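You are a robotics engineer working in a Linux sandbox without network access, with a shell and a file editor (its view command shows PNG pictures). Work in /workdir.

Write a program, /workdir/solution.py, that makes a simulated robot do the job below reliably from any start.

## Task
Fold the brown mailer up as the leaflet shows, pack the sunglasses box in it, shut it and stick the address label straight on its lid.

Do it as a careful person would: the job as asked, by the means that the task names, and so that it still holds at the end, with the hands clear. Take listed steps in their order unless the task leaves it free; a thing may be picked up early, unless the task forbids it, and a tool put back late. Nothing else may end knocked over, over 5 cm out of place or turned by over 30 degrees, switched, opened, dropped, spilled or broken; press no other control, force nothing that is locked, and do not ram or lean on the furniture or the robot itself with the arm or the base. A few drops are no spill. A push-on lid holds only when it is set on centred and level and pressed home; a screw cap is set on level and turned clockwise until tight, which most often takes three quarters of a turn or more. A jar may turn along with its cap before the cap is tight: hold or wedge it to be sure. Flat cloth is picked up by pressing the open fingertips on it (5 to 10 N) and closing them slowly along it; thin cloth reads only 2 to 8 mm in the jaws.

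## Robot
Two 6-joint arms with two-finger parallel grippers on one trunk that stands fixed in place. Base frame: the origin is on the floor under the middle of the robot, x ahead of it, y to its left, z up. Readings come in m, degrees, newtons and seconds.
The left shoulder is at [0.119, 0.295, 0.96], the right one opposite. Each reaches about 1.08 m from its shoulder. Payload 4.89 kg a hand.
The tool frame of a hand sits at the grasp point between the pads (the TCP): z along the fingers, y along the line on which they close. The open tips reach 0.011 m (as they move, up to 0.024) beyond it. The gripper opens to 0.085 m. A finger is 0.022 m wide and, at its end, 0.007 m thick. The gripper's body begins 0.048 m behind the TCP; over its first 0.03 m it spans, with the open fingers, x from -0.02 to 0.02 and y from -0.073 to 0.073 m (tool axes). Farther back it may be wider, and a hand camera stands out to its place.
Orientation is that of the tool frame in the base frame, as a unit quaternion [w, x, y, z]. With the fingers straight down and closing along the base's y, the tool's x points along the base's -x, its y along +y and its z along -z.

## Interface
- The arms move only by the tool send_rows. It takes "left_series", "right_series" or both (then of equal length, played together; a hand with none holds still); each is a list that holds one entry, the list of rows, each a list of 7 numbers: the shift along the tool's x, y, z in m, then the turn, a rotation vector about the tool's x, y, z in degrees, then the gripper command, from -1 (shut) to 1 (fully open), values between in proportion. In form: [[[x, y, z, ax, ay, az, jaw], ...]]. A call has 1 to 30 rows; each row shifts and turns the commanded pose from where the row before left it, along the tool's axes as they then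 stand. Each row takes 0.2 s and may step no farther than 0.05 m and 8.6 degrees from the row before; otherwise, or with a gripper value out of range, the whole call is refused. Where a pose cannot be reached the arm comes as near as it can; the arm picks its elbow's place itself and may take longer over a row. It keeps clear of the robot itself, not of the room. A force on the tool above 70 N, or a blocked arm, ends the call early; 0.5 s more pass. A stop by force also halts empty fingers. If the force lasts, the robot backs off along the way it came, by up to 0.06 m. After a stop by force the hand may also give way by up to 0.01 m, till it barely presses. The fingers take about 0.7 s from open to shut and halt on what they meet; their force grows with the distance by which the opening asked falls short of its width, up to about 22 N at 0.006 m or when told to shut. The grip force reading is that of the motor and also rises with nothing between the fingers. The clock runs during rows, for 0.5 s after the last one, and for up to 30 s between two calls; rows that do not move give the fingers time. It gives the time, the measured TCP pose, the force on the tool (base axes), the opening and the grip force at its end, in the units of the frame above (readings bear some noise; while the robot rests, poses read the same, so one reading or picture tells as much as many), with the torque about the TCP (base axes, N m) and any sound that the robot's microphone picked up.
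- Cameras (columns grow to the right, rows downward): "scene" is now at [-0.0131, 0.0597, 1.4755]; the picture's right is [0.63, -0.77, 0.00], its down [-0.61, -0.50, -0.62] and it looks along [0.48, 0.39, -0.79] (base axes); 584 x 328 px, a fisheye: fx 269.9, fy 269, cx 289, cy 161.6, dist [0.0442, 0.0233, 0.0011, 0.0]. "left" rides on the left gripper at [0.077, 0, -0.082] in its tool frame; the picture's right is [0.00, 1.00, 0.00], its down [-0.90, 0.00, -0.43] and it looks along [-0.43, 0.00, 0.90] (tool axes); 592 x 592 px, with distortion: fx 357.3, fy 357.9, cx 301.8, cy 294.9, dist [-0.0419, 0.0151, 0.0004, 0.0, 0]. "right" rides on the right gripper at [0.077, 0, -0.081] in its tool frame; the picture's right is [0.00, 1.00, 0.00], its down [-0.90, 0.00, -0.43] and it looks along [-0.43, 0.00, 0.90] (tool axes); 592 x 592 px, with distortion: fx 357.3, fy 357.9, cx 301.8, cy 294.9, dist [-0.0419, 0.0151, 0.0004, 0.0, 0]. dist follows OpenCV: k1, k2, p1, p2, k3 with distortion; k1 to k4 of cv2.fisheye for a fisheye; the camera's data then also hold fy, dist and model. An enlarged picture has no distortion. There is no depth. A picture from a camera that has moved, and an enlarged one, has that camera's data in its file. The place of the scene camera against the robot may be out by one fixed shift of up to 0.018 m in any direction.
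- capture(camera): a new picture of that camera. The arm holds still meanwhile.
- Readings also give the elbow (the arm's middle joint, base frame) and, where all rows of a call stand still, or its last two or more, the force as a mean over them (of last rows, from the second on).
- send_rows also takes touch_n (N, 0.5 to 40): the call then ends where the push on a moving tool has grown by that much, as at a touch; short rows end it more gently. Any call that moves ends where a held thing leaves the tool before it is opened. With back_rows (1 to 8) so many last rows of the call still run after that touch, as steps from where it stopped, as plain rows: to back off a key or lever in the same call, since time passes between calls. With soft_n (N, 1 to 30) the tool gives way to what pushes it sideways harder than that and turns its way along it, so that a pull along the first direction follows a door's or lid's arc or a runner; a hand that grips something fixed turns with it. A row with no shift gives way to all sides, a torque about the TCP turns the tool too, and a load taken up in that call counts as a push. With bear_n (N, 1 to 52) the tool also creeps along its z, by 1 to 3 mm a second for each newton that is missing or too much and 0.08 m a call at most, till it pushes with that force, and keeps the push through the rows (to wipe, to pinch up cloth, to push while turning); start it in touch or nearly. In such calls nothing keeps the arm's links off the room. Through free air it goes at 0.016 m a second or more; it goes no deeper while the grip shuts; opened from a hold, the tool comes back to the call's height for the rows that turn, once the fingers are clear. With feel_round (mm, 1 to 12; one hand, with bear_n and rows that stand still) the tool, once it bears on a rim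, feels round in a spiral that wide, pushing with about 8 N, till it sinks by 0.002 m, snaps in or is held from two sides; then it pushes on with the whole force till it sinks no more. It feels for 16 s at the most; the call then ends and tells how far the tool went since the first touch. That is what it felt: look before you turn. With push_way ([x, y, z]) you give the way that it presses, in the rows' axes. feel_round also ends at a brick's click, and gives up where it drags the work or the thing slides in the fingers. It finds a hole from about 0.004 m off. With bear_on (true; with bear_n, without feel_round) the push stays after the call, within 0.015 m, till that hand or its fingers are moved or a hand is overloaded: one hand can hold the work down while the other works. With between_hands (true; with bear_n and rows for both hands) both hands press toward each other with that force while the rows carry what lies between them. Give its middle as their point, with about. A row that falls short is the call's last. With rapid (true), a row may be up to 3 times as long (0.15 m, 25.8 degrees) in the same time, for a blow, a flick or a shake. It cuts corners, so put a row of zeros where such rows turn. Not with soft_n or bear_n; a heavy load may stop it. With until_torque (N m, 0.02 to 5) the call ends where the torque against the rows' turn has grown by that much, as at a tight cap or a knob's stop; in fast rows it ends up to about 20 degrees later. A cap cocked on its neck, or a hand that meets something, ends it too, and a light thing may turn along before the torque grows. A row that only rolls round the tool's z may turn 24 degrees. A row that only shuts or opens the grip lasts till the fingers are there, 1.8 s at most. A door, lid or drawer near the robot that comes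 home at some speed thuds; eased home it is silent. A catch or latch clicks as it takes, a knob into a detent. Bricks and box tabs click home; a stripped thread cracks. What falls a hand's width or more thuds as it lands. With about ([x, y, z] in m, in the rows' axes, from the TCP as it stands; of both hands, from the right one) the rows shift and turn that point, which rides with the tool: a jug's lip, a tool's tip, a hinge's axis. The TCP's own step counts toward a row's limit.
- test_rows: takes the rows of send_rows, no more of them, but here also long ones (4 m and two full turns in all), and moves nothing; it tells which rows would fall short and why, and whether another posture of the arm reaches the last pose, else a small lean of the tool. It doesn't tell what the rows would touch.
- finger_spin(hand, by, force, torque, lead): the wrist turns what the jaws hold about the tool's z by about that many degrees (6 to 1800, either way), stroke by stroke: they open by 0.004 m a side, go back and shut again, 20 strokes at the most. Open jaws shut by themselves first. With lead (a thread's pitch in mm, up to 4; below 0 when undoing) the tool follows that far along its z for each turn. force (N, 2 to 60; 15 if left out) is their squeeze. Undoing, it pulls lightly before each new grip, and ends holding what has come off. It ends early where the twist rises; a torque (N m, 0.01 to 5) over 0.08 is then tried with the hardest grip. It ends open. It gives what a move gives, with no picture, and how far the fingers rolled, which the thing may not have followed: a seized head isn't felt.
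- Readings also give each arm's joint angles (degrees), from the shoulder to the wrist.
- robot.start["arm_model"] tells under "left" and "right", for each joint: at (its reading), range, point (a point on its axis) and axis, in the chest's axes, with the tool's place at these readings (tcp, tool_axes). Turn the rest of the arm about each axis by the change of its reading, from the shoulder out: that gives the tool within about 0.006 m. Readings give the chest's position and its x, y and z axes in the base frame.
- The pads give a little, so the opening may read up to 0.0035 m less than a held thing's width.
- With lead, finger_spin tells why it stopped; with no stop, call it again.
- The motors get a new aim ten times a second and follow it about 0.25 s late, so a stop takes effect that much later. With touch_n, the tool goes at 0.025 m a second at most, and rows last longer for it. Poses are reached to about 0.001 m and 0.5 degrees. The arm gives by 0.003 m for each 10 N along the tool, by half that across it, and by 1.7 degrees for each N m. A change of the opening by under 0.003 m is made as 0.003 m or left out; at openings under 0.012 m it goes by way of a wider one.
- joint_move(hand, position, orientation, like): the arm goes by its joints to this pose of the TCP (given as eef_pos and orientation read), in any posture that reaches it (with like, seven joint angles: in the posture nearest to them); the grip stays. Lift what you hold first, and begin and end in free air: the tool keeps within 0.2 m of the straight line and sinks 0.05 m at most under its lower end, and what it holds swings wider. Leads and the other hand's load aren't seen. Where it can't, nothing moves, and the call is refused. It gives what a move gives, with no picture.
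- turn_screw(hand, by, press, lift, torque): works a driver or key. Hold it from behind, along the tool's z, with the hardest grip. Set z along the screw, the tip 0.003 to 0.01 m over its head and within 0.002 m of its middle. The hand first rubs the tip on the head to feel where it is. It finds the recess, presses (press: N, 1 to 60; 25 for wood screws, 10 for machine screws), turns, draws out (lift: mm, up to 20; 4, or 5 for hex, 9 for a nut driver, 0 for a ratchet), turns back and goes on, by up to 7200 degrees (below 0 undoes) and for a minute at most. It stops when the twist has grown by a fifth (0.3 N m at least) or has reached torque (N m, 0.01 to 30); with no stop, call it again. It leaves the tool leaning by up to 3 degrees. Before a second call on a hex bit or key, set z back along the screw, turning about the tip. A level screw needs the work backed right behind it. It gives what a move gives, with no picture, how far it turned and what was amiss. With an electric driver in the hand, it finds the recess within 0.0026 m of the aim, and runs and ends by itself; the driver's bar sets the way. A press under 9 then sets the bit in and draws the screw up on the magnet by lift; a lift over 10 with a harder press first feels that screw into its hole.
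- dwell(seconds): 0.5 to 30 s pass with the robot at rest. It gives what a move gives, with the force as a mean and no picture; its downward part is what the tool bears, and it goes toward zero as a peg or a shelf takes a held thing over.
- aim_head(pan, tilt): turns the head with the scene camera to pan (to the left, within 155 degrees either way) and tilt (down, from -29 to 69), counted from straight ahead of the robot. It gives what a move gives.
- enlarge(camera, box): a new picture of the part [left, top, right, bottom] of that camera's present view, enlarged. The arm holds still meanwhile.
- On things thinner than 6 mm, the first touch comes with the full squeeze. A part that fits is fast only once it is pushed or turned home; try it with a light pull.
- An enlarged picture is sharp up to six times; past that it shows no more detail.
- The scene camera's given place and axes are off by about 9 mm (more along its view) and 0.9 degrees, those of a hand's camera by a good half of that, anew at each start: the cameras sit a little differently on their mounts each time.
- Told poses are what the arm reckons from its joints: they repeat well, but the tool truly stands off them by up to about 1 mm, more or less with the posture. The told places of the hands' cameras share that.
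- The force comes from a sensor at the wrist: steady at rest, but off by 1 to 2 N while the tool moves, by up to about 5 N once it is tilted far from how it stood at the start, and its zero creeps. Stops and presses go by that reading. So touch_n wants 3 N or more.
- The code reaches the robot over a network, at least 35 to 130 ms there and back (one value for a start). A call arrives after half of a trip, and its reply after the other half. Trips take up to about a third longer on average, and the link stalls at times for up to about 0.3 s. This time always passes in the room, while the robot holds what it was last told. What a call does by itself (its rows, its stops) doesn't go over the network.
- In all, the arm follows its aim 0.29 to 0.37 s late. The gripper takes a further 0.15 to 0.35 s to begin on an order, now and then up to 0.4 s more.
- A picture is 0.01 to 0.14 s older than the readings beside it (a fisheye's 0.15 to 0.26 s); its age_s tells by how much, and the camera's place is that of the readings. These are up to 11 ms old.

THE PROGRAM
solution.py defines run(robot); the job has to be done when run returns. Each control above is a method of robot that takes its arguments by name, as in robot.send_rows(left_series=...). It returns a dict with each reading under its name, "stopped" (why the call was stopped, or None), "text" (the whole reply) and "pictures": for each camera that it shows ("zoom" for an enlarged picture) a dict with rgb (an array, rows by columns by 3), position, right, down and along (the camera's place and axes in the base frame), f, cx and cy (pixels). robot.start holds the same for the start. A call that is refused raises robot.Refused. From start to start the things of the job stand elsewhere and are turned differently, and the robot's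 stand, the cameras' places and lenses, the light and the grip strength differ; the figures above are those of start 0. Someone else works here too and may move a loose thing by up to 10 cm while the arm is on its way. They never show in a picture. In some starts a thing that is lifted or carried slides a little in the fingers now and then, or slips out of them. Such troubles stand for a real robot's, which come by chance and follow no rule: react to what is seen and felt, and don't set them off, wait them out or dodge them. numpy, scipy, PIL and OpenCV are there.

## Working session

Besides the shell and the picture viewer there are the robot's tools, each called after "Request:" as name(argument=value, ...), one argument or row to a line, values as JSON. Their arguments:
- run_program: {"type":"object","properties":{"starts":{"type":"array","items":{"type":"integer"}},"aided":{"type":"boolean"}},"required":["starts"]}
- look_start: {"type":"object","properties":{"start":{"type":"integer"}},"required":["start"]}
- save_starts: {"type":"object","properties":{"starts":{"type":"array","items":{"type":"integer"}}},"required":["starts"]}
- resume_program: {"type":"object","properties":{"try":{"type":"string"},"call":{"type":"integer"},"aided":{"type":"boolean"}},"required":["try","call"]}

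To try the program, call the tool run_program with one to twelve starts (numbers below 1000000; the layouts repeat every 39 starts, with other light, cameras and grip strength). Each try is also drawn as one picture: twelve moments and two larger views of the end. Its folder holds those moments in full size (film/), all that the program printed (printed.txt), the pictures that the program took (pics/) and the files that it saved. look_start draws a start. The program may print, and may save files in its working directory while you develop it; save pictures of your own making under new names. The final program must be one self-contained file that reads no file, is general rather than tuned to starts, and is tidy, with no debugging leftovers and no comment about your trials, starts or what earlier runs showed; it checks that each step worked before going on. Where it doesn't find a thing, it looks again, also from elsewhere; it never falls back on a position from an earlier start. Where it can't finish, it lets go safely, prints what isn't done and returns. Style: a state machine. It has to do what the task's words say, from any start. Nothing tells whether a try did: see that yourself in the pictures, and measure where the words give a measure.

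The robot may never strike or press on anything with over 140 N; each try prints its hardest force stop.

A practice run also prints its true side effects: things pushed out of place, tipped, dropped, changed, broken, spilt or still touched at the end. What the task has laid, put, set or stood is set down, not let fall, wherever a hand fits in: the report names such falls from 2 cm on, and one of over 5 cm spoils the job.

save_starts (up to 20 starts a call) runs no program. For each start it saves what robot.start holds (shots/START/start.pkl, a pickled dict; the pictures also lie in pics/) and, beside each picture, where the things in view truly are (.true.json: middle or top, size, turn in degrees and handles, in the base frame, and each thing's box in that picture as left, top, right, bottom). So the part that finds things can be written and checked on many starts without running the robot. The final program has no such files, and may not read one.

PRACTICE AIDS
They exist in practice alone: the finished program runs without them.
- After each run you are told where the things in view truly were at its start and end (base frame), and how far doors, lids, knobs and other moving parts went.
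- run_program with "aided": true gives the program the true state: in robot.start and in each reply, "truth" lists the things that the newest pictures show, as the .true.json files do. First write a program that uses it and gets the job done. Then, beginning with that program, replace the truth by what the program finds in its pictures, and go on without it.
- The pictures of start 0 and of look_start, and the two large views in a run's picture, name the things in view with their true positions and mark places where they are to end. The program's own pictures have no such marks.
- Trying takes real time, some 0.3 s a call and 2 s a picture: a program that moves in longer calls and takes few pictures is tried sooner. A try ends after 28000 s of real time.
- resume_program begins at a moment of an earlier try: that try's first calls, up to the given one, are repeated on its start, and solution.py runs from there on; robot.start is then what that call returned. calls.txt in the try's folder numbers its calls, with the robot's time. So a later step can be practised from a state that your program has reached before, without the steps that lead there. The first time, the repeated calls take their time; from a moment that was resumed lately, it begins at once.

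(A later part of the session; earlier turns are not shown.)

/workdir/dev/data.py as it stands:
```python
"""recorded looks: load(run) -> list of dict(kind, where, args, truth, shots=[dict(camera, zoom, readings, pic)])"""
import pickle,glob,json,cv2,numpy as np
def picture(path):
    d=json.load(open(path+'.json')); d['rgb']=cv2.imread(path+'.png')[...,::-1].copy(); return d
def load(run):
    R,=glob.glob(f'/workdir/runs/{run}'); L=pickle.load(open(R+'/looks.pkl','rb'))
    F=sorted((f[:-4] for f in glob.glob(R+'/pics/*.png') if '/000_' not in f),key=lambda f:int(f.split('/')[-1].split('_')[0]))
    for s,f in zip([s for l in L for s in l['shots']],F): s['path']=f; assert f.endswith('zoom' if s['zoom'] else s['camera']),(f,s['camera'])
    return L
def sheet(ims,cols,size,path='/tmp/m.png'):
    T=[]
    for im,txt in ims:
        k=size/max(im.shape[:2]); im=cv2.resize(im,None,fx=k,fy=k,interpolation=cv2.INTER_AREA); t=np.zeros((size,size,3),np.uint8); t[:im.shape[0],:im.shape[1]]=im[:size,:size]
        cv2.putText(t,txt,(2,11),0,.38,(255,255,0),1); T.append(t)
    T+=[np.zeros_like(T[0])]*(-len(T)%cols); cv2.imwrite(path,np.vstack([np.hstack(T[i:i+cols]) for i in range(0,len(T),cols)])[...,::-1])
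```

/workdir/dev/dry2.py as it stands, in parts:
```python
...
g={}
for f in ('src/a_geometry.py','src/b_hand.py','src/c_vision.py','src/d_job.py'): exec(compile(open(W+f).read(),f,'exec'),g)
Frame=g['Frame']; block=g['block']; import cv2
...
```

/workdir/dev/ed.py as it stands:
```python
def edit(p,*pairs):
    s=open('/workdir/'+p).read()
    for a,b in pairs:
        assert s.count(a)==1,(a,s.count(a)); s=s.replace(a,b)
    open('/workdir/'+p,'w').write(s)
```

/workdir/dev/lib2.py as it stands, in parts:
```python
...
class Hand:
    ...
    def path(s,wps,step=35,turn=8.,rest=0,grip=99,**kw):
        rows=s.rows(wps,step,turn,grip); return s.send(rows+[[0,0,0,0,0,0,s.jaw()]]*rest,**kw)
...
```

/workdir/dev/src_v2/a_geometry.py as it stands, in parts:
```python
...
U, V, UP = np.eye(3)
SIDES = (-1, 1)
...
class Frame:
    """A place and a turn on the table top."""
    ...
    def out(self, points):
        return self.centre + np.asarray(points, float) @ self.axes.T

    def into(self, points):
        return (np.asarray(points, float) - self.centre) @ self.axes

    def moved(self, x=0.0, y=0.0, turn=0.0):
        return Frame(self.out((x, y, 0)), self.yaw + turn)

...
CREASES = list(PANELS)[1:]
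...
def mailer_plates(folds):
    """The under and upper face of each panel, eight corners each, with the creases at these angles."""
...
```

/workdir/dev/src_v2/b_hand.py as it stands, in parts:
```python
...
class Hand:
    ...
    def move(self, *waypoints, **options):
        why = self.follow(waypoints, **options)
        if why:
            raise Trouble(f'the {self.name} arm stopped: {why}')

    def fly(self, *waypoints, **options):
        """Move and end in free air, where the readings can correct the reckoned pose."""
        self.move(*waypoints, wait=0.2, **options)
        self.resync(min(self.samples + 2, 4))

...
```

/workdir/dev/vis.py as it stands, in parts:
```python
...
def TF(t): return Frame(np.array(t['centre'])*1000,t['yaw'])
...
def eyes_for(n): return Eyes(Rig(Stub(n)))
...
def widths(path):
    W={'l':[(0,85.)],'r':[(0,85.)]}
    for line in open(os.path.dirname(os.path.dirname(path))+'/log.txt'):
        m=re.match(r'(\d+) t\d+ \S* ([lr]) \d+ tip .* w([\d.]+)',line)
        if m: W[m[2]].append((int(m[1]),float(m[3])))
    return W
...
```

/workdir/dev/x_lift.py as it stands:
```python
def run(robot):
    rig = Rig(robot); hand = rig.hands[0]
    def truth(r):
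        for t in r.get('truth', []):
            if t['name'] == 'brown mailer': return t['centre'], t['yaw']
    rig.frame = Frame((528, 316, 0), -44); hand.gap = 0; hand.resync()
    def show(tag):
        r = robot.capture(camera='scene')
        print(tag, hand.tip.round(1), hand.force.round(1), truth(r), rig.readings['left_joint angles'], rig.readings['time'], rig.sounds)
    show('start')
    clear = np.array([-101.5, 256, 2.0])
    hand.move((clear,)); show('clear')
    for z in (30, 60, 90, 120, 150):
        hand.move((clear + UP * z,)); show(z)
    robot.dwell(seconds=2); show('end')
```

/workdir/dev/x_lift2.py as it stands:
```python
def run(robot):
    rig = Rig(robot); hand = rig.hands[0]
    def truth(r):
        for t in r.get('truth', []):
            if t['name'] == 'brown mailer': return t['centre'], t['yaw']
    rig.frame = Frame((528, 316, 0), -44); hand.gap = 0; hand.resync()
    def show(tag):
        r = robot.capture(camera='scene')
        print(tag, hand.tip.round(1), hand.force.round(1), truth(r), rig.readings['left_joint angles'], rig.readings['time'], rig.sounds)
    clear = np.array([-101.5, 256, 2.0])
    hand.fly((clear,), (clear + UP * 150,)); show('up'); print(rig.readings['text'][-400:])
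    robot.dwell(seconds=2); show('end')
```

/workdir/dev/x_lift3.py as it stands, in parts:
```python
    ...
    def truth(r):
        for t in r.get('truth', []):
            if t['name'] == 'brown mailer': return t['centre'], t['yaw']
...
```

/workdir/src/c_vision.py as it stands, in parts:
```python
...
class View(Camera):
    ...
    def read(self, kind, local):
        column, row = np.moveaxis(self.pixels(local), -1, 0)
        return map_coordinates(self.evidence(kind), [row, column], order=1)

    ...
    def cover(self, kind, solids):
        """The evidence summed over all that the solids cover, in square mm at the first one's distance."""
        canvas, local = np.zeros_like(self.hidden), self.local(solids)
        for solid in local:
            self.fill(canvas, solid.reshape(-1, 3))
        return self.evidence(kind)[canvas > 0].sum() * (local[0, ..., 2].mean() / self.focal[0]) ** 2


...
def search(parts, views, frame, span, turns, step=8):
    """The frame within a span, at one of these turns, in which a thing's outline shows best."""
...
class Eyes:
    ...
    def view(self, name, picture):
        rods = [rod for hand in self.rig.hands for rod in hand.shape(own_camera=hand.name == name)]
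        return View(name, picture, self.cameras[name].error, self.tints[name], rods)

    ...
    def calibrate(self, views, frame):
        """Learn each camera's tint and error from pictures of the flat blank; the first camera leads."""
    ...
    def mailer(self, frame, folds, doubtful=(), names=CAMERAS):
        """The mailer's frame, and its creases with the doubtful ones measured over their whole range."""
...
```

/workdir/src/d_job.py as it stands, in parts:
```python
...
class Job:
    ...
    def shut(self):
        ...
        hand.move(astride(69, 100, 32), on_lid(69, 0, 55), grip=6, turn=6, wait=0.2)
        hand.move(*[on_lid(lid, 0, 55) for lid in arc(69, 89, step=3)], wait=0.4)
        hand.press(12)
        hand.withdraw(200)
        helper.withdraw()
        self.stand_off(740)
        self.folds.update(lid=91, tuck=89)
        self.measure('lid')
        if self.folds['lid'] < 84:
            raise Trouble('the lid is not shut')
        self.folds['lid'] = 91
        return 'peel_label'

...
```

View /tmp/m.png

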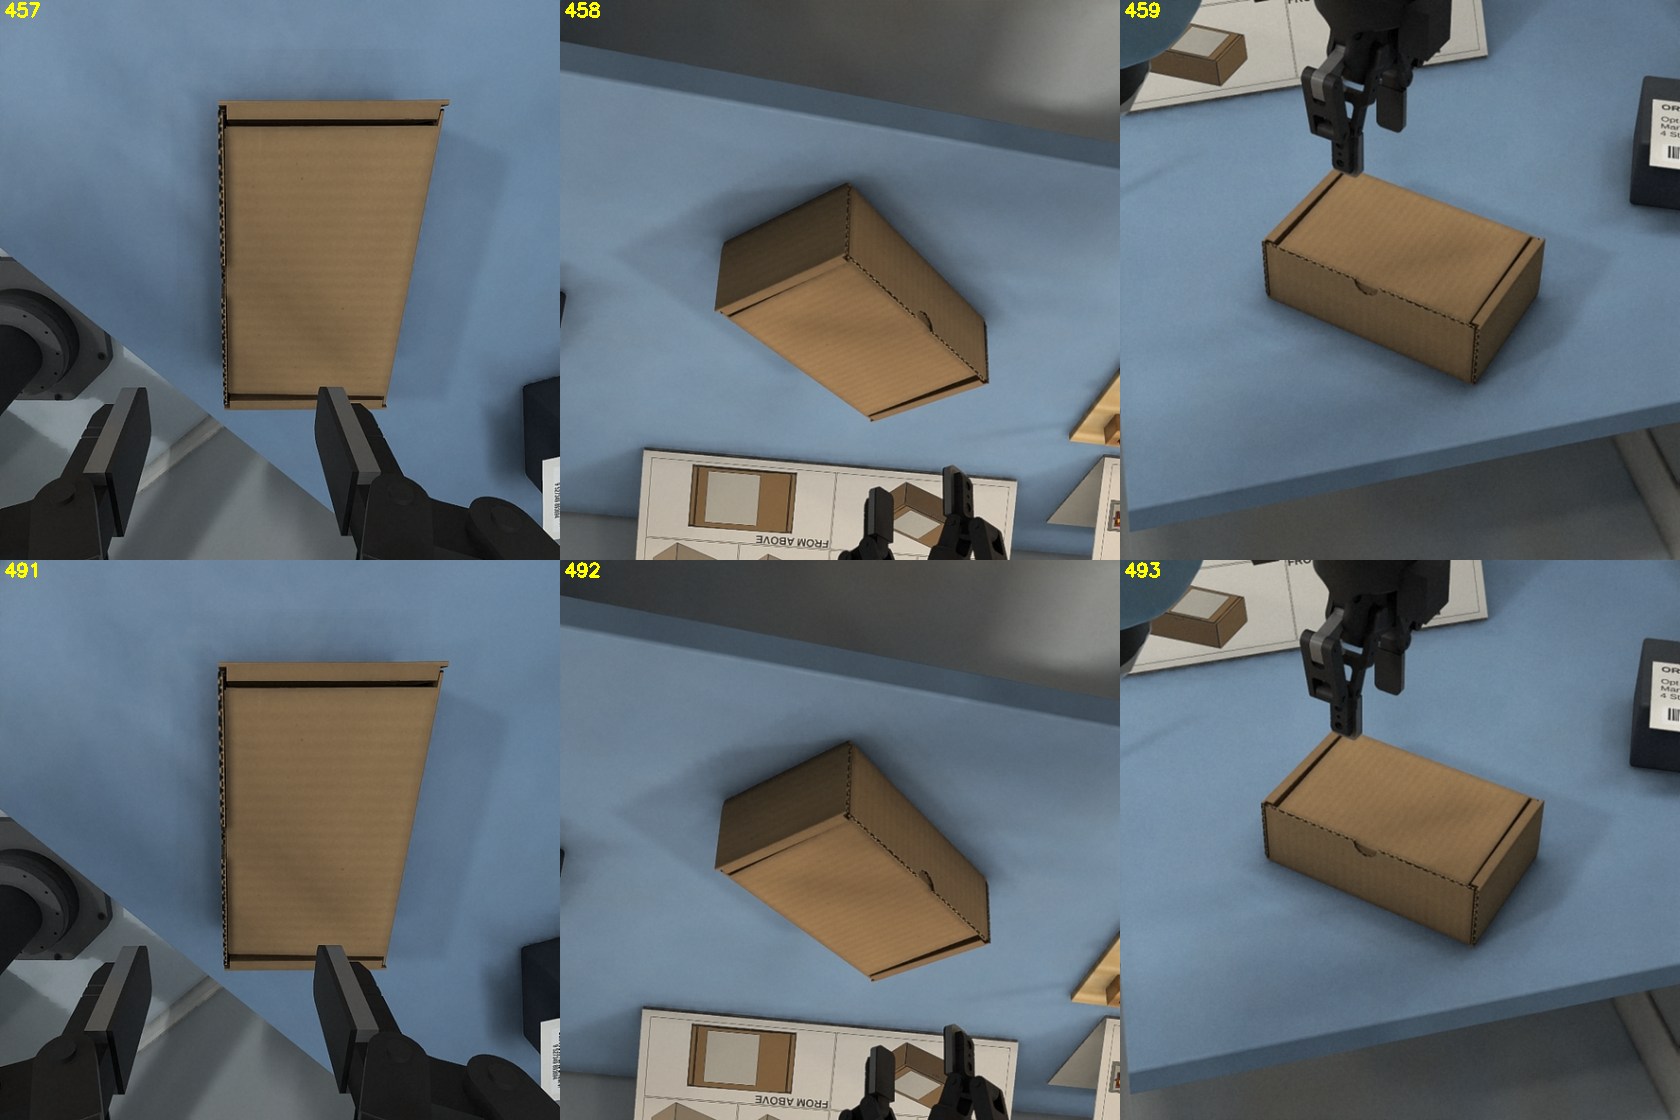

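```bash
cd /workdir && for r in runs/04[4-9]_* runs/05*_* runs/06*_* runs/07*_*; do [ -f $r/log.txt ] && grep -q "===== shut" $r/log.txt && python - $r <<'E'
import sys,re
L=open(sys.argv[1]+'/log.txt').read().split('\n'); lid=tuck=None; on=False; out=[]; est=None
for l in L:
    m=re.findall(r'\blid=(-?\d+)',l); lid=m[-1] if m else lid
    m=re.findall(r'\btuck=(-?\d+)',l); tuck=m[-1] if m else tuck
    if 'SEE mailer' in l: m=re.search(r' lid(\d+)',l); est=m[1] if m else '~91'
    if l.startswith('====='):
        if on: out.append(f'true {lid}/{tuck} seen {est} ->{l.split()[1]}')
        on=l.split()[1]=='shut'
if on: out.append(f'true {lid}/{tuck} seen {est} end')
print(sys.argv[1][5:],out)
E
done
```

```text
045_start42 ['true None/None seen 107 ->peel_label']
047_start47 ['true 91/88 seen 89 ->peel_label']
047_start61 ['true 91/88 seen ~91 ->peel_label']
050_start78 ['true 91/88 seen ~91 ->peel_label']
050_start90 ['true -0/48 seen ~91 ->recover', 'true -0/48 seen ~91 ->recover', 'true -0/48 seen ~91 ->recover', 'true 91/88 seen ~91 ->peel_label']
050_start95 ['true -0/48 seen ~91 ->recover', 'true -0/48 seen ~91 ->recover', 'true -0/48 seen ~91 ->recover', 'true -0/48 seen ~91 ->recover']
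054_start109 ['true 23/49 seen 23 ->recover']
054_start114 ['true 91/88 seen ~91 ->peel_label']
054_start82 ['true 91/88 seen 89 ->peel_label']
054_start87 ['true 91/88 seen ~91 ->peel_label']
054_start91 ['true 91/88 seen ~91 ->peel_label']
054_start97 ['true 91/88 seen 89 ->peel_label']
055_start109 ['true 11/50 seen ~91 end']
056_start109 ['true 91/88 seen 89 ->peel_label']
057_start118 ['true 91/88 seen ~91 ->peel_label']
057_start124 ['true 91/88 seen ~91 ->peel_label']
057_start127 ['true 91/88 seen 85 ->peel_label']
057_start131 ['true 91/88 seen ~91 ->peel_label']
057_start140 ['true 91/88 seen 89 ->peel_label']
057_start152 ['true 91/88 seen ~91 ->peel_label']
058_start118 ['true 91/88 seen ~91 ->peel_label']
059_start118 ['true 91/88 seen ~91 ->peel_label']
060_start162 ['true 91/88 seen ~91 ->peel_label']
060_start171 ['true 91/88 seen 89 ->peel_label']
060_start177 ['true 91/88 seen ~91 ->peel_label']
060_start180 ['true 91/88 seen ~91 ->peel_label']
060_start183 ['true 91/88 seen 89 ->peel_label']
060_start184 ['true 91/88 seen 89 ->peel_label']
060_start188 ['true 91/88 seen ~91 ->peel_label']
060_start189 ['true 91/88 seen ~91 ->peel_label']
061_start200 ['true 91/88 seen ~91 ->peel_label']
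061_start211 ['true 91/88 seen ~91 ->peel_label']
061_start215 ['true 91/88 seen ~91 ->peel_label']
061_start220 ['true 91/88 seen 89 ->peel_label']
061_start221 ['true 91/88 seen ~91 ->peel_label']
061_start222 ['true 91/88 seen ~91 ->peel_label']
061_start225 ['true 91/88 seen 89 ->peel_label']
061_start232 ['true 91/88 seen ~91 ->peel_label']
061_start233 ['true 91/88 seen ~91 ->peel_label']
062_start222 ['true 91/88 seen ~91 ->peel_label']
064_start1001 ['true 91/88 seen ~91 ->peel_label']
064_start10566 ['true 91/88 seen ~91 ->peel_label']
064_start3120 ['true 91/88 seen ~91 ->peel_label']
064_start9047 ['true 91/88 seen ~91 ->peel_label']
065_start3120 ['true 91/88 seen ~91 ->peel_label']
066_start3120 ['true 50/52 seen 49 ->recover', 'true 53/48 seen 52 ->recover', 'true 54/48 seen 52 ->recover', 'true 54/48 seen 52 ->recover', 'true 54/48 seen 52 ->recover']
067_start3120 ['true 91/88 seen ~91 ->peel_label']
068_start3120 ['true 51/42 seen 49 ->recover', 'true 92/88 seen ~91 ->peel_label']
075_start3120 ['true 91/88 seen ~91 ->peel_label']
076_start3120 ['true 45/50 seen ~91 ->recover', 'true 91/88 seen ~91 ->peel_label']
```

```bash
cd /workdir && cat > dev/unhooked.py <<'E'
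"""rebuild looks of an unhooked run: exec, then E,M=setup(run); V=look(E,run,{'left':n,'right':n,'scene':n},widths)"""
exec(open('/workdir/dev/vis.py').read())
import glob
def cam_pose(E,run,h,n):
    q=json.load(open(f'/workdir/runs/{run}/pics/{n:03d}_zoom.json')); hand,pl,tu=E.mounts[h]
    # the zoom's axes differ from the camera's: only its place is the same; use the recorded axes as near enough
    ax=np.array([q['right'],q['down'],q['along']]).T@tu.T; x,y,z,w=Rotation.from_matrix(ax).as_quat()
    return {h+'_eef_pos':np.array(q['position'])-ax@pl/1000,h+'_orientation':[w,x,y,z]}
def look(E,run,shots,widths,take=None):
    r={}
    for h in('left','right'): r.update(cam_pose(E,run,h,shots[h])); r[h+'_gripper_width']=widths[h]/1000
    E.rig.readings=r; out=[]
    for c in take or shots:
        p=picture(f'/workdir/runs/{run}/pics/{shots[c]:03d}_zoom'); v=E.view(c,p); v.rgb=p['rgb']; out.append(v)
    return out
def setup(run):
    n=int(run.split('start')[1]); E=eyes_for(n); near,far=('right','left') if n%39 in(2,3,4,8,10,15,18,19,23,25,28,29,30,31) else('left','right')
    ns=sorted(int(os.path.basename(f)[:3]) for f in glob.glob(f'/workdir/runs/{run}/pics/0*_zoom.png'))[:7]; V_=[]; W=dict(left=85,right=85)
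    for a,b in zip(ns[0:6:2],ns[1:6:2]): V_+=look(E,run,{near:a,'scene':b,far:ns[6]},W,(near,'scene'))
    V_+=look(E,run,{near:ns[4],far:ns[6]},W,(far,))
    return E,E.calibrate(V_,TF(truth(n%39)['brown mailer']).moved(5,5,1))
E
cat > /tmp/t.py <<'E'
exec(open('/workdir/dev/unhooked.py').read())
run='077_start40733'; E,M=setup(run); print(E.shares)
o,y=tb[40733%39]; B=Frame((*(o*1000),0),y).moved(747,-166)
folds={k:90 for k in CREASES}; folds.update(lid=91,tuck=89)
for s in SIDES: folds['wing',s]=93
for n in(457,491):
    V_=look(E,run,dict(left=n,right=n+1,scene=n+2),dict(left=55,right=85)); E.around=lambda *a,**k:V_
    F=search({'brown':mailer_plates(folds)},V_,B.moved(-444,165,-50),40,range(-12,13,2),step=4)
    for d in((0,0,0),(3,0,1),(0,4,0),(0,-4,-1)):
        E.shares=[]; keep=E.errors.copy(),E.doubt.copy(); G,f=E.mailer(F.moved(*d),folds,['lid']); E.errors[:],E.doubt=keep; print(n,d,B.into(G.centre),E.shares,'lid %.1f'%f['lid'])
    print([(a,int(sum(v.cover('brown',G.out(mailer_plates({**folds,'lid':a}))) for v in V_))) for a in range(42,97,6)])
E
python /tmp/t.py
```

```text
[0.98]
457 (0, 0, 0) [-453.6  166.     0. ] [0.98] lid 89.9
457 (3, 0, 1) [-453.6  166.     0. ] [0.98] lid 89.9
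457 (0, 4, 0) [-453.6  166.     0. ] [0.98] lid 89.9
457 (0, -4, -1) [-453.6  166.     0. ] [0.98] lid 89.9
[(42, 75836), (48, 78369), (54, 78923), (60, 79909), (66, 81317), (72, 82701), (78, 84216), (84, 85198), (90, 85206), (96, 85229)]
491 (0, 0, 0) [-453.8  167.2    0. ] [0.98] lid 89.9
491 (3, 0, 1) [-453.8  167.1    0. ] [0.98] lid 89.9
491 (0, 4, 0) [-453.8  167.2    0. ] [0.98] lid 89.9
491 (0, -4, -1) [-453.8  167.1    0. ] [0.98] lid 89.9
[(42, 75755), (48, 78345), (54, 78802), (60, 79843), (66, 81216), (72, 82607), (78, 84082), (84, 85065), (90, 85070), (96, 85070)]
```

```bash
cd /workdir && python - <<'E'
import sys; sys.path.insert(0,'dev')
from ed import edit
edit('src/d_job.py',("if self.folds['lid'] < 84:","if self.folds['lid'] < 75:"))
s=open('dev/x_lift2.py').read()
a=s.index("    clear = np.array")
s=s[:a]+"""    clear = np.array([-104.5, 256, 2.0])
    hand.move((clear,), wait=0.4); print(rig.readings['text'][:200], hand.tip)
    hand.fly((clear + UP * 12,), (clear + UP * 150,)); show('up')
"""
open('dev/x_lift4.py','w').write(s)
E
cat src/a_geometry.py src/b_hand.py dev/x_lift4.py > solution.py
```

```text
(no output)
```

Request:
resume_program(
  try="077_start55017",
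  call=38,
  aided=true,
)

```text
start 55017: the program ran to its end; ended at 61 s after 3 calls; force stops 0; side effects: po mailer on the floor; picture: runs/084_start55017/film.png
truly, at the start (base frame, m): brown mailer middle [0.634, 0.308, 0.741], turned -26.0 degrees; sunglasses box middle [0.79, 0.082, 0.758], turned -60.0 degrees; brown mailer inside top [0.635, 0.312, 0.743], turned -26.0 degrees; address label middle [0.907, 0.358, 0.815], turned -13.0 degrees; brown mailer left wall top middle [0.486, 0.381, 0.741], turned to 0.0 degrees (shut 90.0, open 0.0); brown mailer left inner wall middle [0.455, 0.396, 0.741], turned to 0.0 degrees (shut 90.0, open 0.0); brown mailer left outer wall middle [0.517, 0.366, 0.741], turned to -0.0 degrees (shut 90.0, open 0.0); brown mailer right front ear middle [0.703, 0.174, 0.741], turned to -0.0 degrees (shut 90.0, open 0.0); brown mailer left back ear middle [0.565, 0.442, 0.741], turned to 0.0 degrees (shut 90.0, open 0.0); brown mailer front wall middle [0.593, 0.227, 0.741], turned to 0.0 degrees (shut 90.0, open 0.0); brown mailer left front ear middle [0.485, 0.282, 0.741], turned to -0.0 degrees (shut 90.0, open 0.0); brown mailer left lid wing middle [0.615, 0.518, 0.741], turned to 0.0 degrees (shut 90.0, open 0.0); brown mailer back wall middle [0.674, 0.389, 0.741], turned to -0.0 degrees (shut 90.0, open 0.0); brow pad middle [0.354, 0.556, 0.754], turned -45.0 degrees; ear grip middle [0.403, 0.605, 0.764], turned -45.0 degrees; side shield middle [0.455, 0.657, 0.772], turned -45.0 degrees
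truly, at the end (base frame, m): brown mailer middle [0.406, -0.087, 0.022], turned 150.0 degrees; sunglasses box middle [0.79, 0.082, 0.758], turned -60.0 degrees; brown mailer inside top [0.405, -0.091, 0.023], turned 150.0 degrees; address label middle [0.907, 0.358, 0.815], turned -13.0 degrees; left sport temple middle [0.507, 0.717, 0.816], turned -45.0 degrees; side shield middle [0.455, 0.657, 0.772], turned -45.0 degrees; ear grip middle [0.403, 0.605, 0.764], turned -45.0 degrees; right sport temple middle [0.454, 0.77, 0.816], turned -45.0 degrees; side shield middle [0.394, 0.718, 0.772], turned -45.0 degrees; brow pad middle [0.354, 0.556, 0.754], turned -45.0 degrees; mailer leaflet middle [0.91, 0.693, 0.873], turned -45.0 degrees; ear grip middle [0.342, 0.666, 0.764], turned -45.0 degrees; label feeder middle [0.915, 0.39, 0.777], turned -13.0 degrees; brow pad middle [0.293, 0.617, 0.754], turned -45.0 degrees; glazing cradle middle [0.284, 0.809, 0.759], turned -45.0 degrees
truly, parts that move: brown mailer left wall top turns from 90 (shut) to 0 (open) degrees: 0 at the start, 0 to 0 on the way, 0 at the end; brown mailer left inner wall turns from 90 (shut) to 0 (open) degrees: 0 at the start, 0 to 0 on the way, 0 at the end; brown mailer left outer wall turns from 90 (shut) to 0 (open) degrees: -0 at the start, -0 to -0 on the way, 0 at the end; brown mailer right front ear turns from 90 (shut) to 0 (open) degrees: -0 at the start, -0 to -0 on the way, -0 at the end; brown mailer left back ear turns from 90 (shut) to 0 (open) degrees: 0 at the start, 0 to 0 on the way, 0 at the end; brown mailer front wall turns from 90 (shut) to 0 (open) degrees: 0 at the start, 0 to 0 on the way, 0 at the end; brown mailer left front ear turns from 90 (shut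) to 0 (open) degrees: -0 at the start, -0 to -0 on the way, -0 at the end; brown mailer left lid wing turns from 90 (shut) to 0 (open) degrees: 0 at the start, 0 to 0 on the way, 0 at the end
time: 58.9
left_eef_pos: [0.6269, 0.5682, 0.7648]
left_orientation: [0.047, 0.379, 0.916, 0.12]
left_ft_force: [-0.4, 0.4, 0.0]
left_mean force: [0.2, 0.06, 0.63]
left_ft_torque: [-0.06, -0.03, -0.04] [-104.06466345  256.34139037    1.27395729]
up [-105.3  255.6  151.3] [-0.1  0.7 -0.6] ([0.406, -0.087, 0.022], 150.0) [-25.8, 15.4, 0.0, 113.3, 142.5, 95.2, -71.4] 60.9 ['thud', 'thud']
```

```bash
cd /workdir && sed -n 420,776p src/d_job.py
```

```text
        start = min(self.folds['back'] - 12, 70)
        place, first_pose = by_tuck(start, start)[0]
        hand.lead_with()
        if hand.tip[1] < 200:
            hand.fly(hand.above(280), (at_height(place + V * 60, 280), first_pose, 0), (place + V * 60,))
        else:
            hand.fly((hand.tip + V * 30,))
        hand.fly((place + V * 10, first_pose))
        for _ in range(3):
            hand.move(*by_tuck(start, 125), *by_wall(120, 135, 135), *by_wall(48, 135, 135), step=20, wait=0.4)
            for _ in range(2):
                hand.move(*by_wall(48, 135, 166), step=6, wait=8)
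                hand.move(*by_wall(48, 166, 125), step=10)
            start = 66
            hand.move(*by_wall(215, 125, 125), *by_tuck(125, start), step=25, wait=0.6)
            self.folds.update({'back': 96, ('back ear', -1): -40, ('back ear', 1): -40})
            self.look('back')
            if self.folds['back'] >= UPRIGHT:
                break
        before_lid = min(0, 237 * cosd(self.folds['back']) + 25)
        hand.fly((hand.tip + (0, 15, 70),), ((side * 30, 100, 290),), ((side * 30, before_lid, 275), attitude(270, 10, 270)))
        if self.folds['back'] > UPRIGHT + 3:
            hand.move(((side * 30, before_lid, 215),), ((side * 30, 58, 215),), step=15, wait=0.6)
            hand.fly(((side * 30, -15, 215),), ((side * 60, -20, 275),))
            self.folds['back'] = 88
        helper.withdraw()
        self.look('back')
        if not UPRIGHT - 6 < self.folds['back'] < UPRIGHT + 7:
            raise Trouble('the back wall does not stay upright')
        return 'raise_front'

    def raise_front(self):
        hand, helper, side = self.far, self.near, self.near.side
        outward = 270 - 16 * side

        def pose(angle):
            return attitude(outward + 180, np.interp(angle, (20, 80), (32, 40)), outward)

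        def folding(*angles):
            return raising(np.array([-45 * side, -59, CARD / 2]), -V, 63, 16, arc(*angles, step=10), pose)

        start = np.clip(self.folds['front'] - 12, 0, 55)
        under = folding(start, start)[0][0] - UP * 8
        hand.lead_with()
        hand.fly((under + (-60 * side, -40, 170), pose(start), 0))
        self.hold_down(helper, np.array([65 * side, 33, CARD]), attitude(270, 23, 270 + 38 * side), force=38)
        hand.fly((under + (0, -25, 60),), (under - V * 25,), (under,))
        hand.move(*folding(start, 137), step=10, wait=8)
        hand.move(*folding(137, 100, 137), step=10, wait=8)
        hand.move(*folding(137, 55), step=12, wait=0.6)
        hand.fly((hand.tip + (0, -40, 100),))
        helper.withdraw()
        self.folds['front'] = 78
        self.look('front')
        self.stand_off()
        if self.folds['front'] < 66:
            raise Trouble('the front wall does not stay up')
        self.side = -side
        return self.staged('fold_ears')

    # -- holding and turning the mailer

    def take_hold(self):
        """Pinch the front wall with the near hand, away from the side that is to be worked on."""
        hand = self.near
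        spot, pose = np.array([-self.side * 48, -59, 29.0]), sided(self.side, 0, 14, 0)
        beside, free = spot + self.side * 8 * U, max(self.folds['inner', side] for side in SIDES) < 80
        hand.lead_with()
        self.hover(hand, hand.above(150), (beside + (0, -45, 110), pose, 44 if free else 32), anywhere=True)
        hand.fly((beside + (0, -6, 52),))
        self.look()
        astride = beside - V * (11 if free else 2)
        if hand.feel((astride + UP * 42,), (astride,), force=8):
            raise Trouble('the fingers met the front wall from above')
        hand.move((beside, pose, 14), (spot,), grip=6, wait=0.4)
        hand.grip(0)
        if not 1.2 < hand.width < 6:
            raise Trouble('the front wall is not between the fingers')
        self.pinch, self.folds['front'] = pose, 90
        if self.mailer.offset(self.station)[0] > 22:
            self.carry(Frame(self.station.centre, self.mailer.yaw))

    def let_go(self):
        hand, spot, self.pinch = self.near, self.near.tip, None
        hand.move((spot + UP,))
        hand.grip(14, wait=0.4)
        aside = spot + self.side * 8 * U
        hand.fly((aside + UP,), (aside + (0, -2, 1), None, 28), (aside + (0, -4, 52),), (aside + (0, -45, 110),), grip=7)

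    def carry(self, goal, way=0, detour=0):
        """Slide the held mailer to a new frame, turning it the given way round."""
        hand, start = self.near, self.mailer
        spot, pose, camera = hand.tip, self.pinch, hand.pose[0]
        turn = wrap(goal.yaw - start.yaw)
        turn += 360 * way if turn * way < -30 else 0
        waypoints = []
        for part in np.linspace(0, 1, 25)[1:]:
            swing = turned(UP * turn * part)
            aside = self.bench.axes @ U * detour * np.sin(np.pi * part ** 2) * (abs(turn) > 90)
            centre = start.into(start.centre + (goal.centre - start.centre) * part ** 2 + aside)
            waypoints.append((centre + swing @ spot, np.r_[pose[0] + turn * part, swing[:2, :2] @ pose[1:]]))
        hand.carrying = True
        try:
            hand.move(*waypoints, step=20, turn=6)
        finally:
            hand.carrying, turn = False, hand.pose[0] - camera
            self.place_mailer(start.moved(*(hand.tip - turned(UP * turn) @ spot)[:2], turn))
            self.station = self.mailer

    def present_side(self):
        """Turn the mailer so that one side faces the far arm, and hold it down."""
        side, place = self.side, self.bench.out((*SIDE_PLACE, 0))
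        second = side == self.near.side
        yaw = bearing(self.far.shoulder - place) - (90 - 90 * side) - 3 + (14 if second and side < 0 else 0)
        self.take_hold()
        self.carry(Frame(place, yaw), way=side * second, detour=30 * side * second)
        self.near.press(15, bear_on=True)
        self.look()
        return self.step

    # -- one side

    def fold_ears(self):
        """Sweep the ears in; the finger rises on the back one, so that its corner stays off the side flap."""
        side, hand = self.side, self.far

        def back_pose(angle):
            return sided(side, *(np.interp(angle, (-55, 10, 50, 130), values) for values in
                                 ((250, 260, 270, 255), (44, 46, 44, 30), (160, 176, 195, 258))))

        hand.lead_with()
        for name, end, pose, heights in (('back ear', 1, back_pose, (22, 44, 30)),
                                         ('front ear', -1, sided(side, 265, 26, 195), (33, 33, 33))):
            def folding(*angles):
                return [pushing(np.array([side * 95, end * 59, np.interp(angle, (25, 100, 145), heights)]),
                                side * U, -end * V, 42, [angle], pose)[0] for angle in arc(*angles, step=14)]

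            place, first_pose = folding(-68, -68)[0]
            hand.fly((place + wristward(first_pose) * 130, first_pose, 0))
            self.look()
            hand.fly((place,))
            hand.move(*folding(-68, 160), step=14, wait=3)
            hand.fly(*folding(160, 60), (folding(60, 60)[0][0] + (side * 50, 0, 80),), step=20)
            self.folds[name, side] = 90
        self.look(('front ear', side), ('back ear', side))
        if min(self.folds['front ear', side], self.folds['back ear', side]) < 60:
            raise Trouble('an ear does not stay folded in')
        return 'raise_side'

    def raise_side(self):
        """Lift the side flap against the ears and break the crease at the top of the wall."""
        side, hand = self.side, self.far
        pose = sided(side, 180, 35, 192)
        lifting = raising(np.array([side * 98.3, -15, CARD / 2]), side * U, 132, 18, arc(0, 90), pose)
        under = lifting[0][0] - UP * 12
        hand.fly((under + (side * 35, 0, 140), pose, 0))
        self.look()
        hand.fly((under + side * 35 * U,), (under,))
        hand.move(*lifting, step=12, wait=0.4)
        hand.move(*[((side * u, -15, z),) for u, z in ((90, 104), (80, 100), (70, 94), (62, 85), (58, 77))], step=8, wait=1)
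        hand.fly(*[((side * u, -15, z),) for u, z in ((70, 100), (100, 115), (200, 115))], step=20)
        self.folds.update({('outer', side): 48, ('top', side): 36})
        self.look(('outer', side))
        if self.folds['outer', side] < 25:
            raise Trouble('the side wall did not come up')
        return 'roll_side'

    def roll_side(self):
        """Straddle the wall, roll the inner wall down over the ears and press its tabs home."""
        side, hand = self.side, self.far

        def outer_finger(u, z, lean, gap):
            return (side * u, -12, z), sided(side, 270, lean, 180) - (0, 0, 7), gap

        def through(*places):
            return [outer_finger(*place) for place in places]

        self.rig.sounds.clear()
        hand.lead_with(attitude(270), side * U)
        hand.fly(*through((215, 110, 30, 55), (215, 90, 50, 55), (190, 35, 55, 55)))
        hand.move(*through((160, 45, 55, 55), (130, 55, 55, 55), (102, 55, 48, 55), (101, 55, 25, 55), (101, 56, 0, 56),
                           (101, 48, 0, 55)), step=8, turn=5, wait=0.4)
        if hand.force[2] > 15:
            raise Trouble('the inner wall jams on the ears')
        hand.move(*through((101, 35, 0, 47), (101, 26, 0, 38), (101, 22, 0, 30), (101, 22, 0, 24), (101, 23, 0, 18),
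                           (101, 24, 0, 12)), step=2.5, grip=2.5, wait=0.6)
        hand.lead_with()
        self.folds.update({(name, side): 90 for name in ('outer', 'top', 'inner', 'front ear', 'back ear')},
                          front=90, back=90)
        for force in (25, 30, 35):
            hand.move(outer_finger(95, 24, 0, 2), wait=1)
            hand.grip(28, wait=0.6)
            hand.fly(((side * 95, -12, 85),))
            self.look(('outer', side))
            if self.folds['outer', side] < 70:
                raise Trouble('the side wall springs open')
            hand.fly(((side * 94.5, -5, 76), None, 0))
            hand.feel(((side * 94.5, -5, 55),))
            hand.press(force)
            hand.fly(((side * 95, -12, 80),))
            if 'click' in self.rig.sounds:
                break
            hand.fly((None, None, 36), outer_finger(95, 24, 0, 36), step=12)
        else:
            raise Trouble('the tabs did not click home')
        hand.withdraw()
        return 'crease_tuck' if side == self.near.side else 'fold_wing'

    def crease_tuck(self):
        side, hand = self.side, self.far

        def on_tuck(u, angle, gap):
            lean = np.interp(u, (60, 130), (90, 78))
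            return (side * u, 59 - 33 * sind(angle), 179 + 33 * cosd(angle)), sided(side, 180 - angle, lean, 180), gap

        hand.lead_with()
        hand.fly(((side * 220, 20, 230), sided(side, 180, 50, 180), 50))
        self.look('tuck')
        if self.folds['tuck'] > 35:
            return 'fold_wing'
        start = self.folds['tuck']
        hand.fly(on_tuck(130, start, 50), on_tuck(60, start, 50))
        hand.grip(0)
        if not 1.2 < hand.width < 6:
            raise Trouble('the tuck flap is not between the fingers')
        hand.move(*[on_tuck(60, angle, 0) for angle in arc(start, 98)], turn=6, wait=0.6)
        hand.move(*[on_tuck(60, angle, 0) for angle in arc(98, 60)], turn=6)
        hand.grip(36)
        hand.fly(on_tuck(130, 60, 36), ((side * 220, 20, 220), sided(side, 180, 60, 180)))
        self.folds['tuck'] = 50
        self.look('tuck')
        if self.folds['tuck'] < 30:
            raise Trouble('the tuck flap does not stay bent')
        return 'fold_wing'

    def fold_wing(self):
        """Sweep the wing forward with one finger and squeeze it against the lid, so that it stays square."""
        side, hand = self.side, self.far
        pose = sided(side, 180, 55, 180)

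        def folding(*angles):
            waypoints = []
            for angle in arc(*angles):
                radius = np.interp(angle, (90, 130), (46, 42))
                u = 87.3 + np.interp(angle, (0, 60), (0, 6.3)) + radius * cosd(angle) + 1.5 * sind(angle)
                v = 59 - radius * sind(angle) + 1.5 * cosd(angle) + np.interp(angle, (0, 45, 80, 100), (13.5, 7, 7, 0))
                waypoints.append(((side * u, v, 116), pose, np.interp(angle, (105, 125), (50, 61.5 - v))))
            return waypoints

        hand.lead_with(pose, -V)
        hand.fly(((side * 215, 40, 170), pose, 50), ((side * 200, 90, 150),))
        self.look()
        hand.fly(((side * 133, 90, 116),))
        hand.move(*folding(0, 90, 160), step=8, grip=5, wait=5)
        hand.move(*folding(160, 70), step=8, grip=5, wait=0.6)
        hand.fly(((side * 200, 30, 150),))
        self.folds['wing', side] = 92
        self.look(('wing', side))
        if self.folds['wing', side] < 82:
            print('the wing springs back; folding it again')
            return 'fold_wing'
        self.stand_off()
        if side == self.near.side:
            return self.staged('fetch_box')
        self.let_go()
        self.side = -side
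        return self.staged('fold_ears')

    # -- packing and shutting

    def face_front(self):
        """Turn the mailer's front toward the near arm, unless it stands so or its lid already hangs over it."""
        place = self.bench.out((*PACKING_PLACE, 0))
        goal = Frame(place, bearing(self.near.shoulder - place) + 90)
        if self.pinch is None:
            if max(self.mailer.offset(goal)) < 6 or self.folds['lid'] > 6:
                self.station = self.mailer
                return self.step
            self.take_hold()
        self.near.move((self.near.tip + UP / 2,))
        self.carry(goal, way=-self.side)
        self.let_go()
        self.look()
        return self.step

    def way_to_zone(self):
        place = self.box_top()[:2]
        return np.clip(place, *PICKING_ZONES[self.near.name]) - place

    def fetch_box(self):
        """Bring the sunglasses box to where the hand can take it from straight above."""
        if length(self.way_to_zone()) < 20:
            return 'pick_box'
        self.shove_box(self.way_to_zone())
        return 'fetch_box'

    def pick_box(self):
        """Take the sunglasses box by its long sides, shutting the jaws in small steps: it bears no hard grip."""
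        hand, width = self.near, BOX_SIZE[1]

        def across():
            turn = self.box.yaw - self.bench.yaw
            return attitude(hand.easiest(turn, turn + 180))

        if not self.over_box(lambda top: (top + UP * 160, across(), 80)):
            return 'fetch_box'
        hand.fly((self.box_top() + UP * 45, across()))
        before, self.box = self.box, self.eyes.box(self.box)
        if before.offset(self.box)[0] > 8:
            return 'fetch_box'
        hand.fly((self.box_top() + UP * 15, across()))
        if hand.feel((self.box_top() - UP * (GRIP_DEPTH + tip_reach(80) - tip_reach(width)),)):
            raise Trouble('the fingers met the sunglasses box from above')
        for play in (6, 3, 0, -3, -6):
            hand.grip(width + play, wait=0.6)
            if play < 0 and hand.squeeze > GENTLE_GRIP:
                self.load = 'box'
                return 'pack'
        raise Trouble('the sunglasses box is not between the fingers')

    def packed(self):
        top = self.mailer.out([(u, v, CARD + BOX_SIZE[2]) for u in range(-63, 64, 7) for v in range(-10, 26, 5)])
        return self.eyes.shows('teal', top) > 0.55

    def pack(self):
        """Carry the box round the mailer, see how it sits in the fingers and set it in under the tuck flap."""
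        hand, flip = self.near, np.diag([1, -1, -1])
        self.rig.frame = self.mailer
        pose = attitude(hand.easiest(0, 180), 13, 270)
        wanted, slip, offset = tool_axes(pose) @ flip, np.eye(3), UP * (GRIP_DEPTH - BOX_SIZE[2])

        def box_at(v, z):
            """The waypoint that puts the box's middle at v and its lowest edge at z."""
            bottom = np.array([0, v + 18 * sind(13), z + 27 * sind(13)])
            return bottom - wanted @ offset, attitude_of(wanted @ slip.T @ flip, pose[0])

        hand.carrying = True
        hand.fly(hand.above(105), step=20)
        if hand.tip[0] > 150 and hand.tip[1] > -60:
            hand.fly(((205, 20, 105),), ((165, -70, 110), pose), step=25)
        self.hover(hand, box_at(-95, 85), anywhere=True)
        tip, upright = self.mailer.out(hand.tip), hand.measured()[1] @ flip
        place, axes = self.eyes.posed('sunglasses box', 'teal', BOX, tip + upright @ offset, upright,
                                      (12, 1, 6, 1, 8, 1), sideways=(0, -25, 25))
        slip, offset = upright.T @ axes, (place - tip) @ axes
        hand.fly(box_at(-60, 80), box_at(-24, 72), step=20)
        hand.feel(box_at(-20, 55), box_at(2, 20), box_at(7, 3.5), force=8)
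        if hand.tip[2] > box_at(7, 12)[0][2]:
            raise Trouble('the sunglasses box does not go into the mailer')
        hand.carrying, self.load = False, None
        hand.grip(62, wait=0.4)
        hand.fly(box_at(0, 22), box_at(-18, 42), box_at(-40, 65), box_at(-90, 130), step=15)
        self.measure()
        if not self.packed():
            raise Trouble('the sunglasses box does not lie in the mailer')
        return self.staged('square_wings')
```

```bash
cd /workdir; grep -l "has been moved\|has moved" runs/*/printed.txt | head -20; python - <<'E'
s=open('dev/x_lift4.py').read()
a=s.index("    clear = np.array")
s=s[:a]+"""    clear = np.array([-104.5, 256, 2.0])
    hand.move((clear,), wait=0.4); show('clear')
    hand.move((clear,), wait=2); show('rest')
    hand.move((clear + UP * 12,)); show('12')
    hand.fly((clear + UP * 150,)); show('up')
"""
open('dev/x_lift5.py','w').write(s)
E
cat src/a_geometry.py src/b_hand.py dev/x_lift5.py > solution.py
```

```text
runs/054_start109/printed.txt
runs/063_start3120/printed.txt
```

Request:
resume_program(
  try="077_start55017",
  call=38,
  aided=true,
)

```text
start 55017: the program ran to its end; ended at 65 s after 8 calls; force stops 0; side effects: po mailer on the floor; picture: runs/085_start55017/film.png
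truly, at the start (base frame, m): brown mailer middle [0.634, 0.308, 0.741], turned -26.0 degrees; sunglasses box middle [0.79, 0.082, 0.758], turned -60.0 degrees; brown mailer inside top [0.635, 0.312, 0.743], turned -26.0 degrees; address label middle [0.907, 0.358, 0.815], turned -13.0 degrees; brown mailer left wall top middle [0.486, 0.381, 0.741], turned to 0.0 degrees (shut 90.0, open 0.0); brown mailer left inner wall middle [0.455, 0.396, 0.741], turned to 0.0 degrees (shut 90.0, open 0.0); brown mailer left outer wall middle [0.517, 0.366, 0.741], turned to -0.0 degrees (shut 90.0, open 0.0); brown mailer right front ear middle [0.703, 0.174, 0.741], turned to -0.0 degrees (shut 90.0, open 0.0); brown mailer left back ear middle [0.565, 0.442, 0.741], turned to 0.0 degrees (shut 90.0, open 0.0); brown mailer front wall middle [0.593, 0.227, 0.741], turned to 0.0 degrees (shut 90.0, open 0.0); brown mailer left front ear middle [0.485, 0.282, 0.741], turned to -0.0 degrees (shut 90.0, open 0.0); brown mailer left lid wing middle [0.615, 0.518, 0.741], turned to 0.0 degrees (shut 90.0, open 0.0); brown mailer back wall middle [0.674, 0.389, 0.741], turned to -0.0 degrees (shut 90.0, open 0.0); brow pad middle [0.354, 0.556, 0.754], turned -45.0 degrees; ear grip middle [0.403, 0.605, 0.764], turned -45.0 degrees; side shield middle [0.455, 0.657, 0.772], turned -45.0 degrees
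truly, at the end (base frame, m): brown mailer middle [0.406, -0.087, 0.022], turned 150.0 degrees; sunglasses box middle [0.79, 0.082, 0.758], turned -60.0 degrees; brown mailer inside top [0.405, -0.09, 0.023], turned 150.0 degrees; address label middle [0.907, 0.358, 0.815], turned -13.0 degrees; left sport temple middle [0.507, 0.717, 0.816], turned -45.0 degrees; side shield middle [0.455, 0.657, 0.772], turned -45.0 degrees; ear grip middle [0.403, 0.605, 0.764], turned -45.0 degrees; right sport temple middle [0.454, 0.77, 0.816], turned -45.0 degrees; side shield middle [0.394, 0.718, 0.772], turned -45.0 degrees; brow pad middle [0.354, 0.556, 0.754], turned -45.0 degrees; mailer leaflet middle [0.91, 0.693, 0.873], turned -45.0 degrees; ear grip middle [0.342, 0.666, 0.764], turned -45.0 degrees; label feeder middle [0.915, 0.39, 0.777], turned -13.0 degrees; brow pad middle [0.293, 0.617, 0.754], turned -45.0 degrees; glazing cradle middle [0.284, 0.809, 0.759], turned -45.0 degrees
truly, parts that move: brown mailer left wall top turns from 90 (shut) to 0 (open) degrees: 0 at the start, 0 to 0 on the way, 0 at the end; brown mailer left inner wall turns from 90 (shut) to 0 (open) degrees: 0 at the start, 0 to 0 on the way, 0 at the end; brown mailer left outer wall turns from 90 (shut) to 0 (open) degrees: -0 at the start, -0 to -0 on the way, 0 at the end; brown mailer right front ear turns from 90 (shut) to 0 (open) degrees: -0 at the start, -0 to -0 on the way, -0 at the end; brown mailer left back ear turns from 90 (shut) to 0 (open) degrees: 0 at the start, 0 to 0 on the way, 0 at the end; brown mailer front wall turns from 90 (shut) to 0 (open) degrees: 0 at the start, 0 to 0 on the way, 0 at the end; brown mailer left front ear turns from 90 (shut)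 to 0 (open) degrees: -0 at the start, -0 to -0 on the way, -0 at the end; brown mailer left lid wing turns from 90 (shut) to 0 (open) degrees: 0 at the start, 0 to 0 on the way, 0 at the end
clear [-104.1  256.3    1.3] [-0.6  0.   0. ] ([0.402, -0.09, 0.023], 151.0) [-25.7, 32.8, 0.0, 118.2, 164.9, 95.2, -71.3] 58.9 ['thud', 'thud']
rest [-104.   256.4    1.3] [-0.1  0.4 -0.5] ([0.406, -0.087, 0.022], 150.0) [-25.7, 32.8, 0.0, 118.2, 164.9, 95.2, -71.3] 62.0 ['thud', 'thud']
12 [-104.3  256.    12.6] [-0.4  0.4 -0.2] ([0.406, -0.087, 0.022], 150.0) [-25.7, 31.2, 0.0, 118.1, 163.3, 95.2, -71.3] 63.1 ['thud', 'thud']
up [-105.5  255.8  151.1] [-0.5  0.4 -0.7] ([0.406, -0.087, 0.022], 150.0) [-25.8, 15.4, 0.0, 113.3, 142.6, 95.2, -71.4] 65.0 ['thud', 'thud']
```

```bash
cd /workdir && python - <<'E'
s=open('dev/x_lift.py').read()
a=s.index("    robot.dwell")
s=s[:a].replace("show(z)","")+"""    show('up')
    hand.fly((clear + UP * 200,), ((0, 35, 200),)); show('over')
    hand.fly(((0, 35, 100),)); show('lower')
    hand.fly(((0, 35, 25),)); show('low')
"""
open('dev/x_lift6.py','w').write(s)
E
cat src/a_geometry.py src/b_hand.py dev/x_lift6.py > solution.py
```

```text
(no output)
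```

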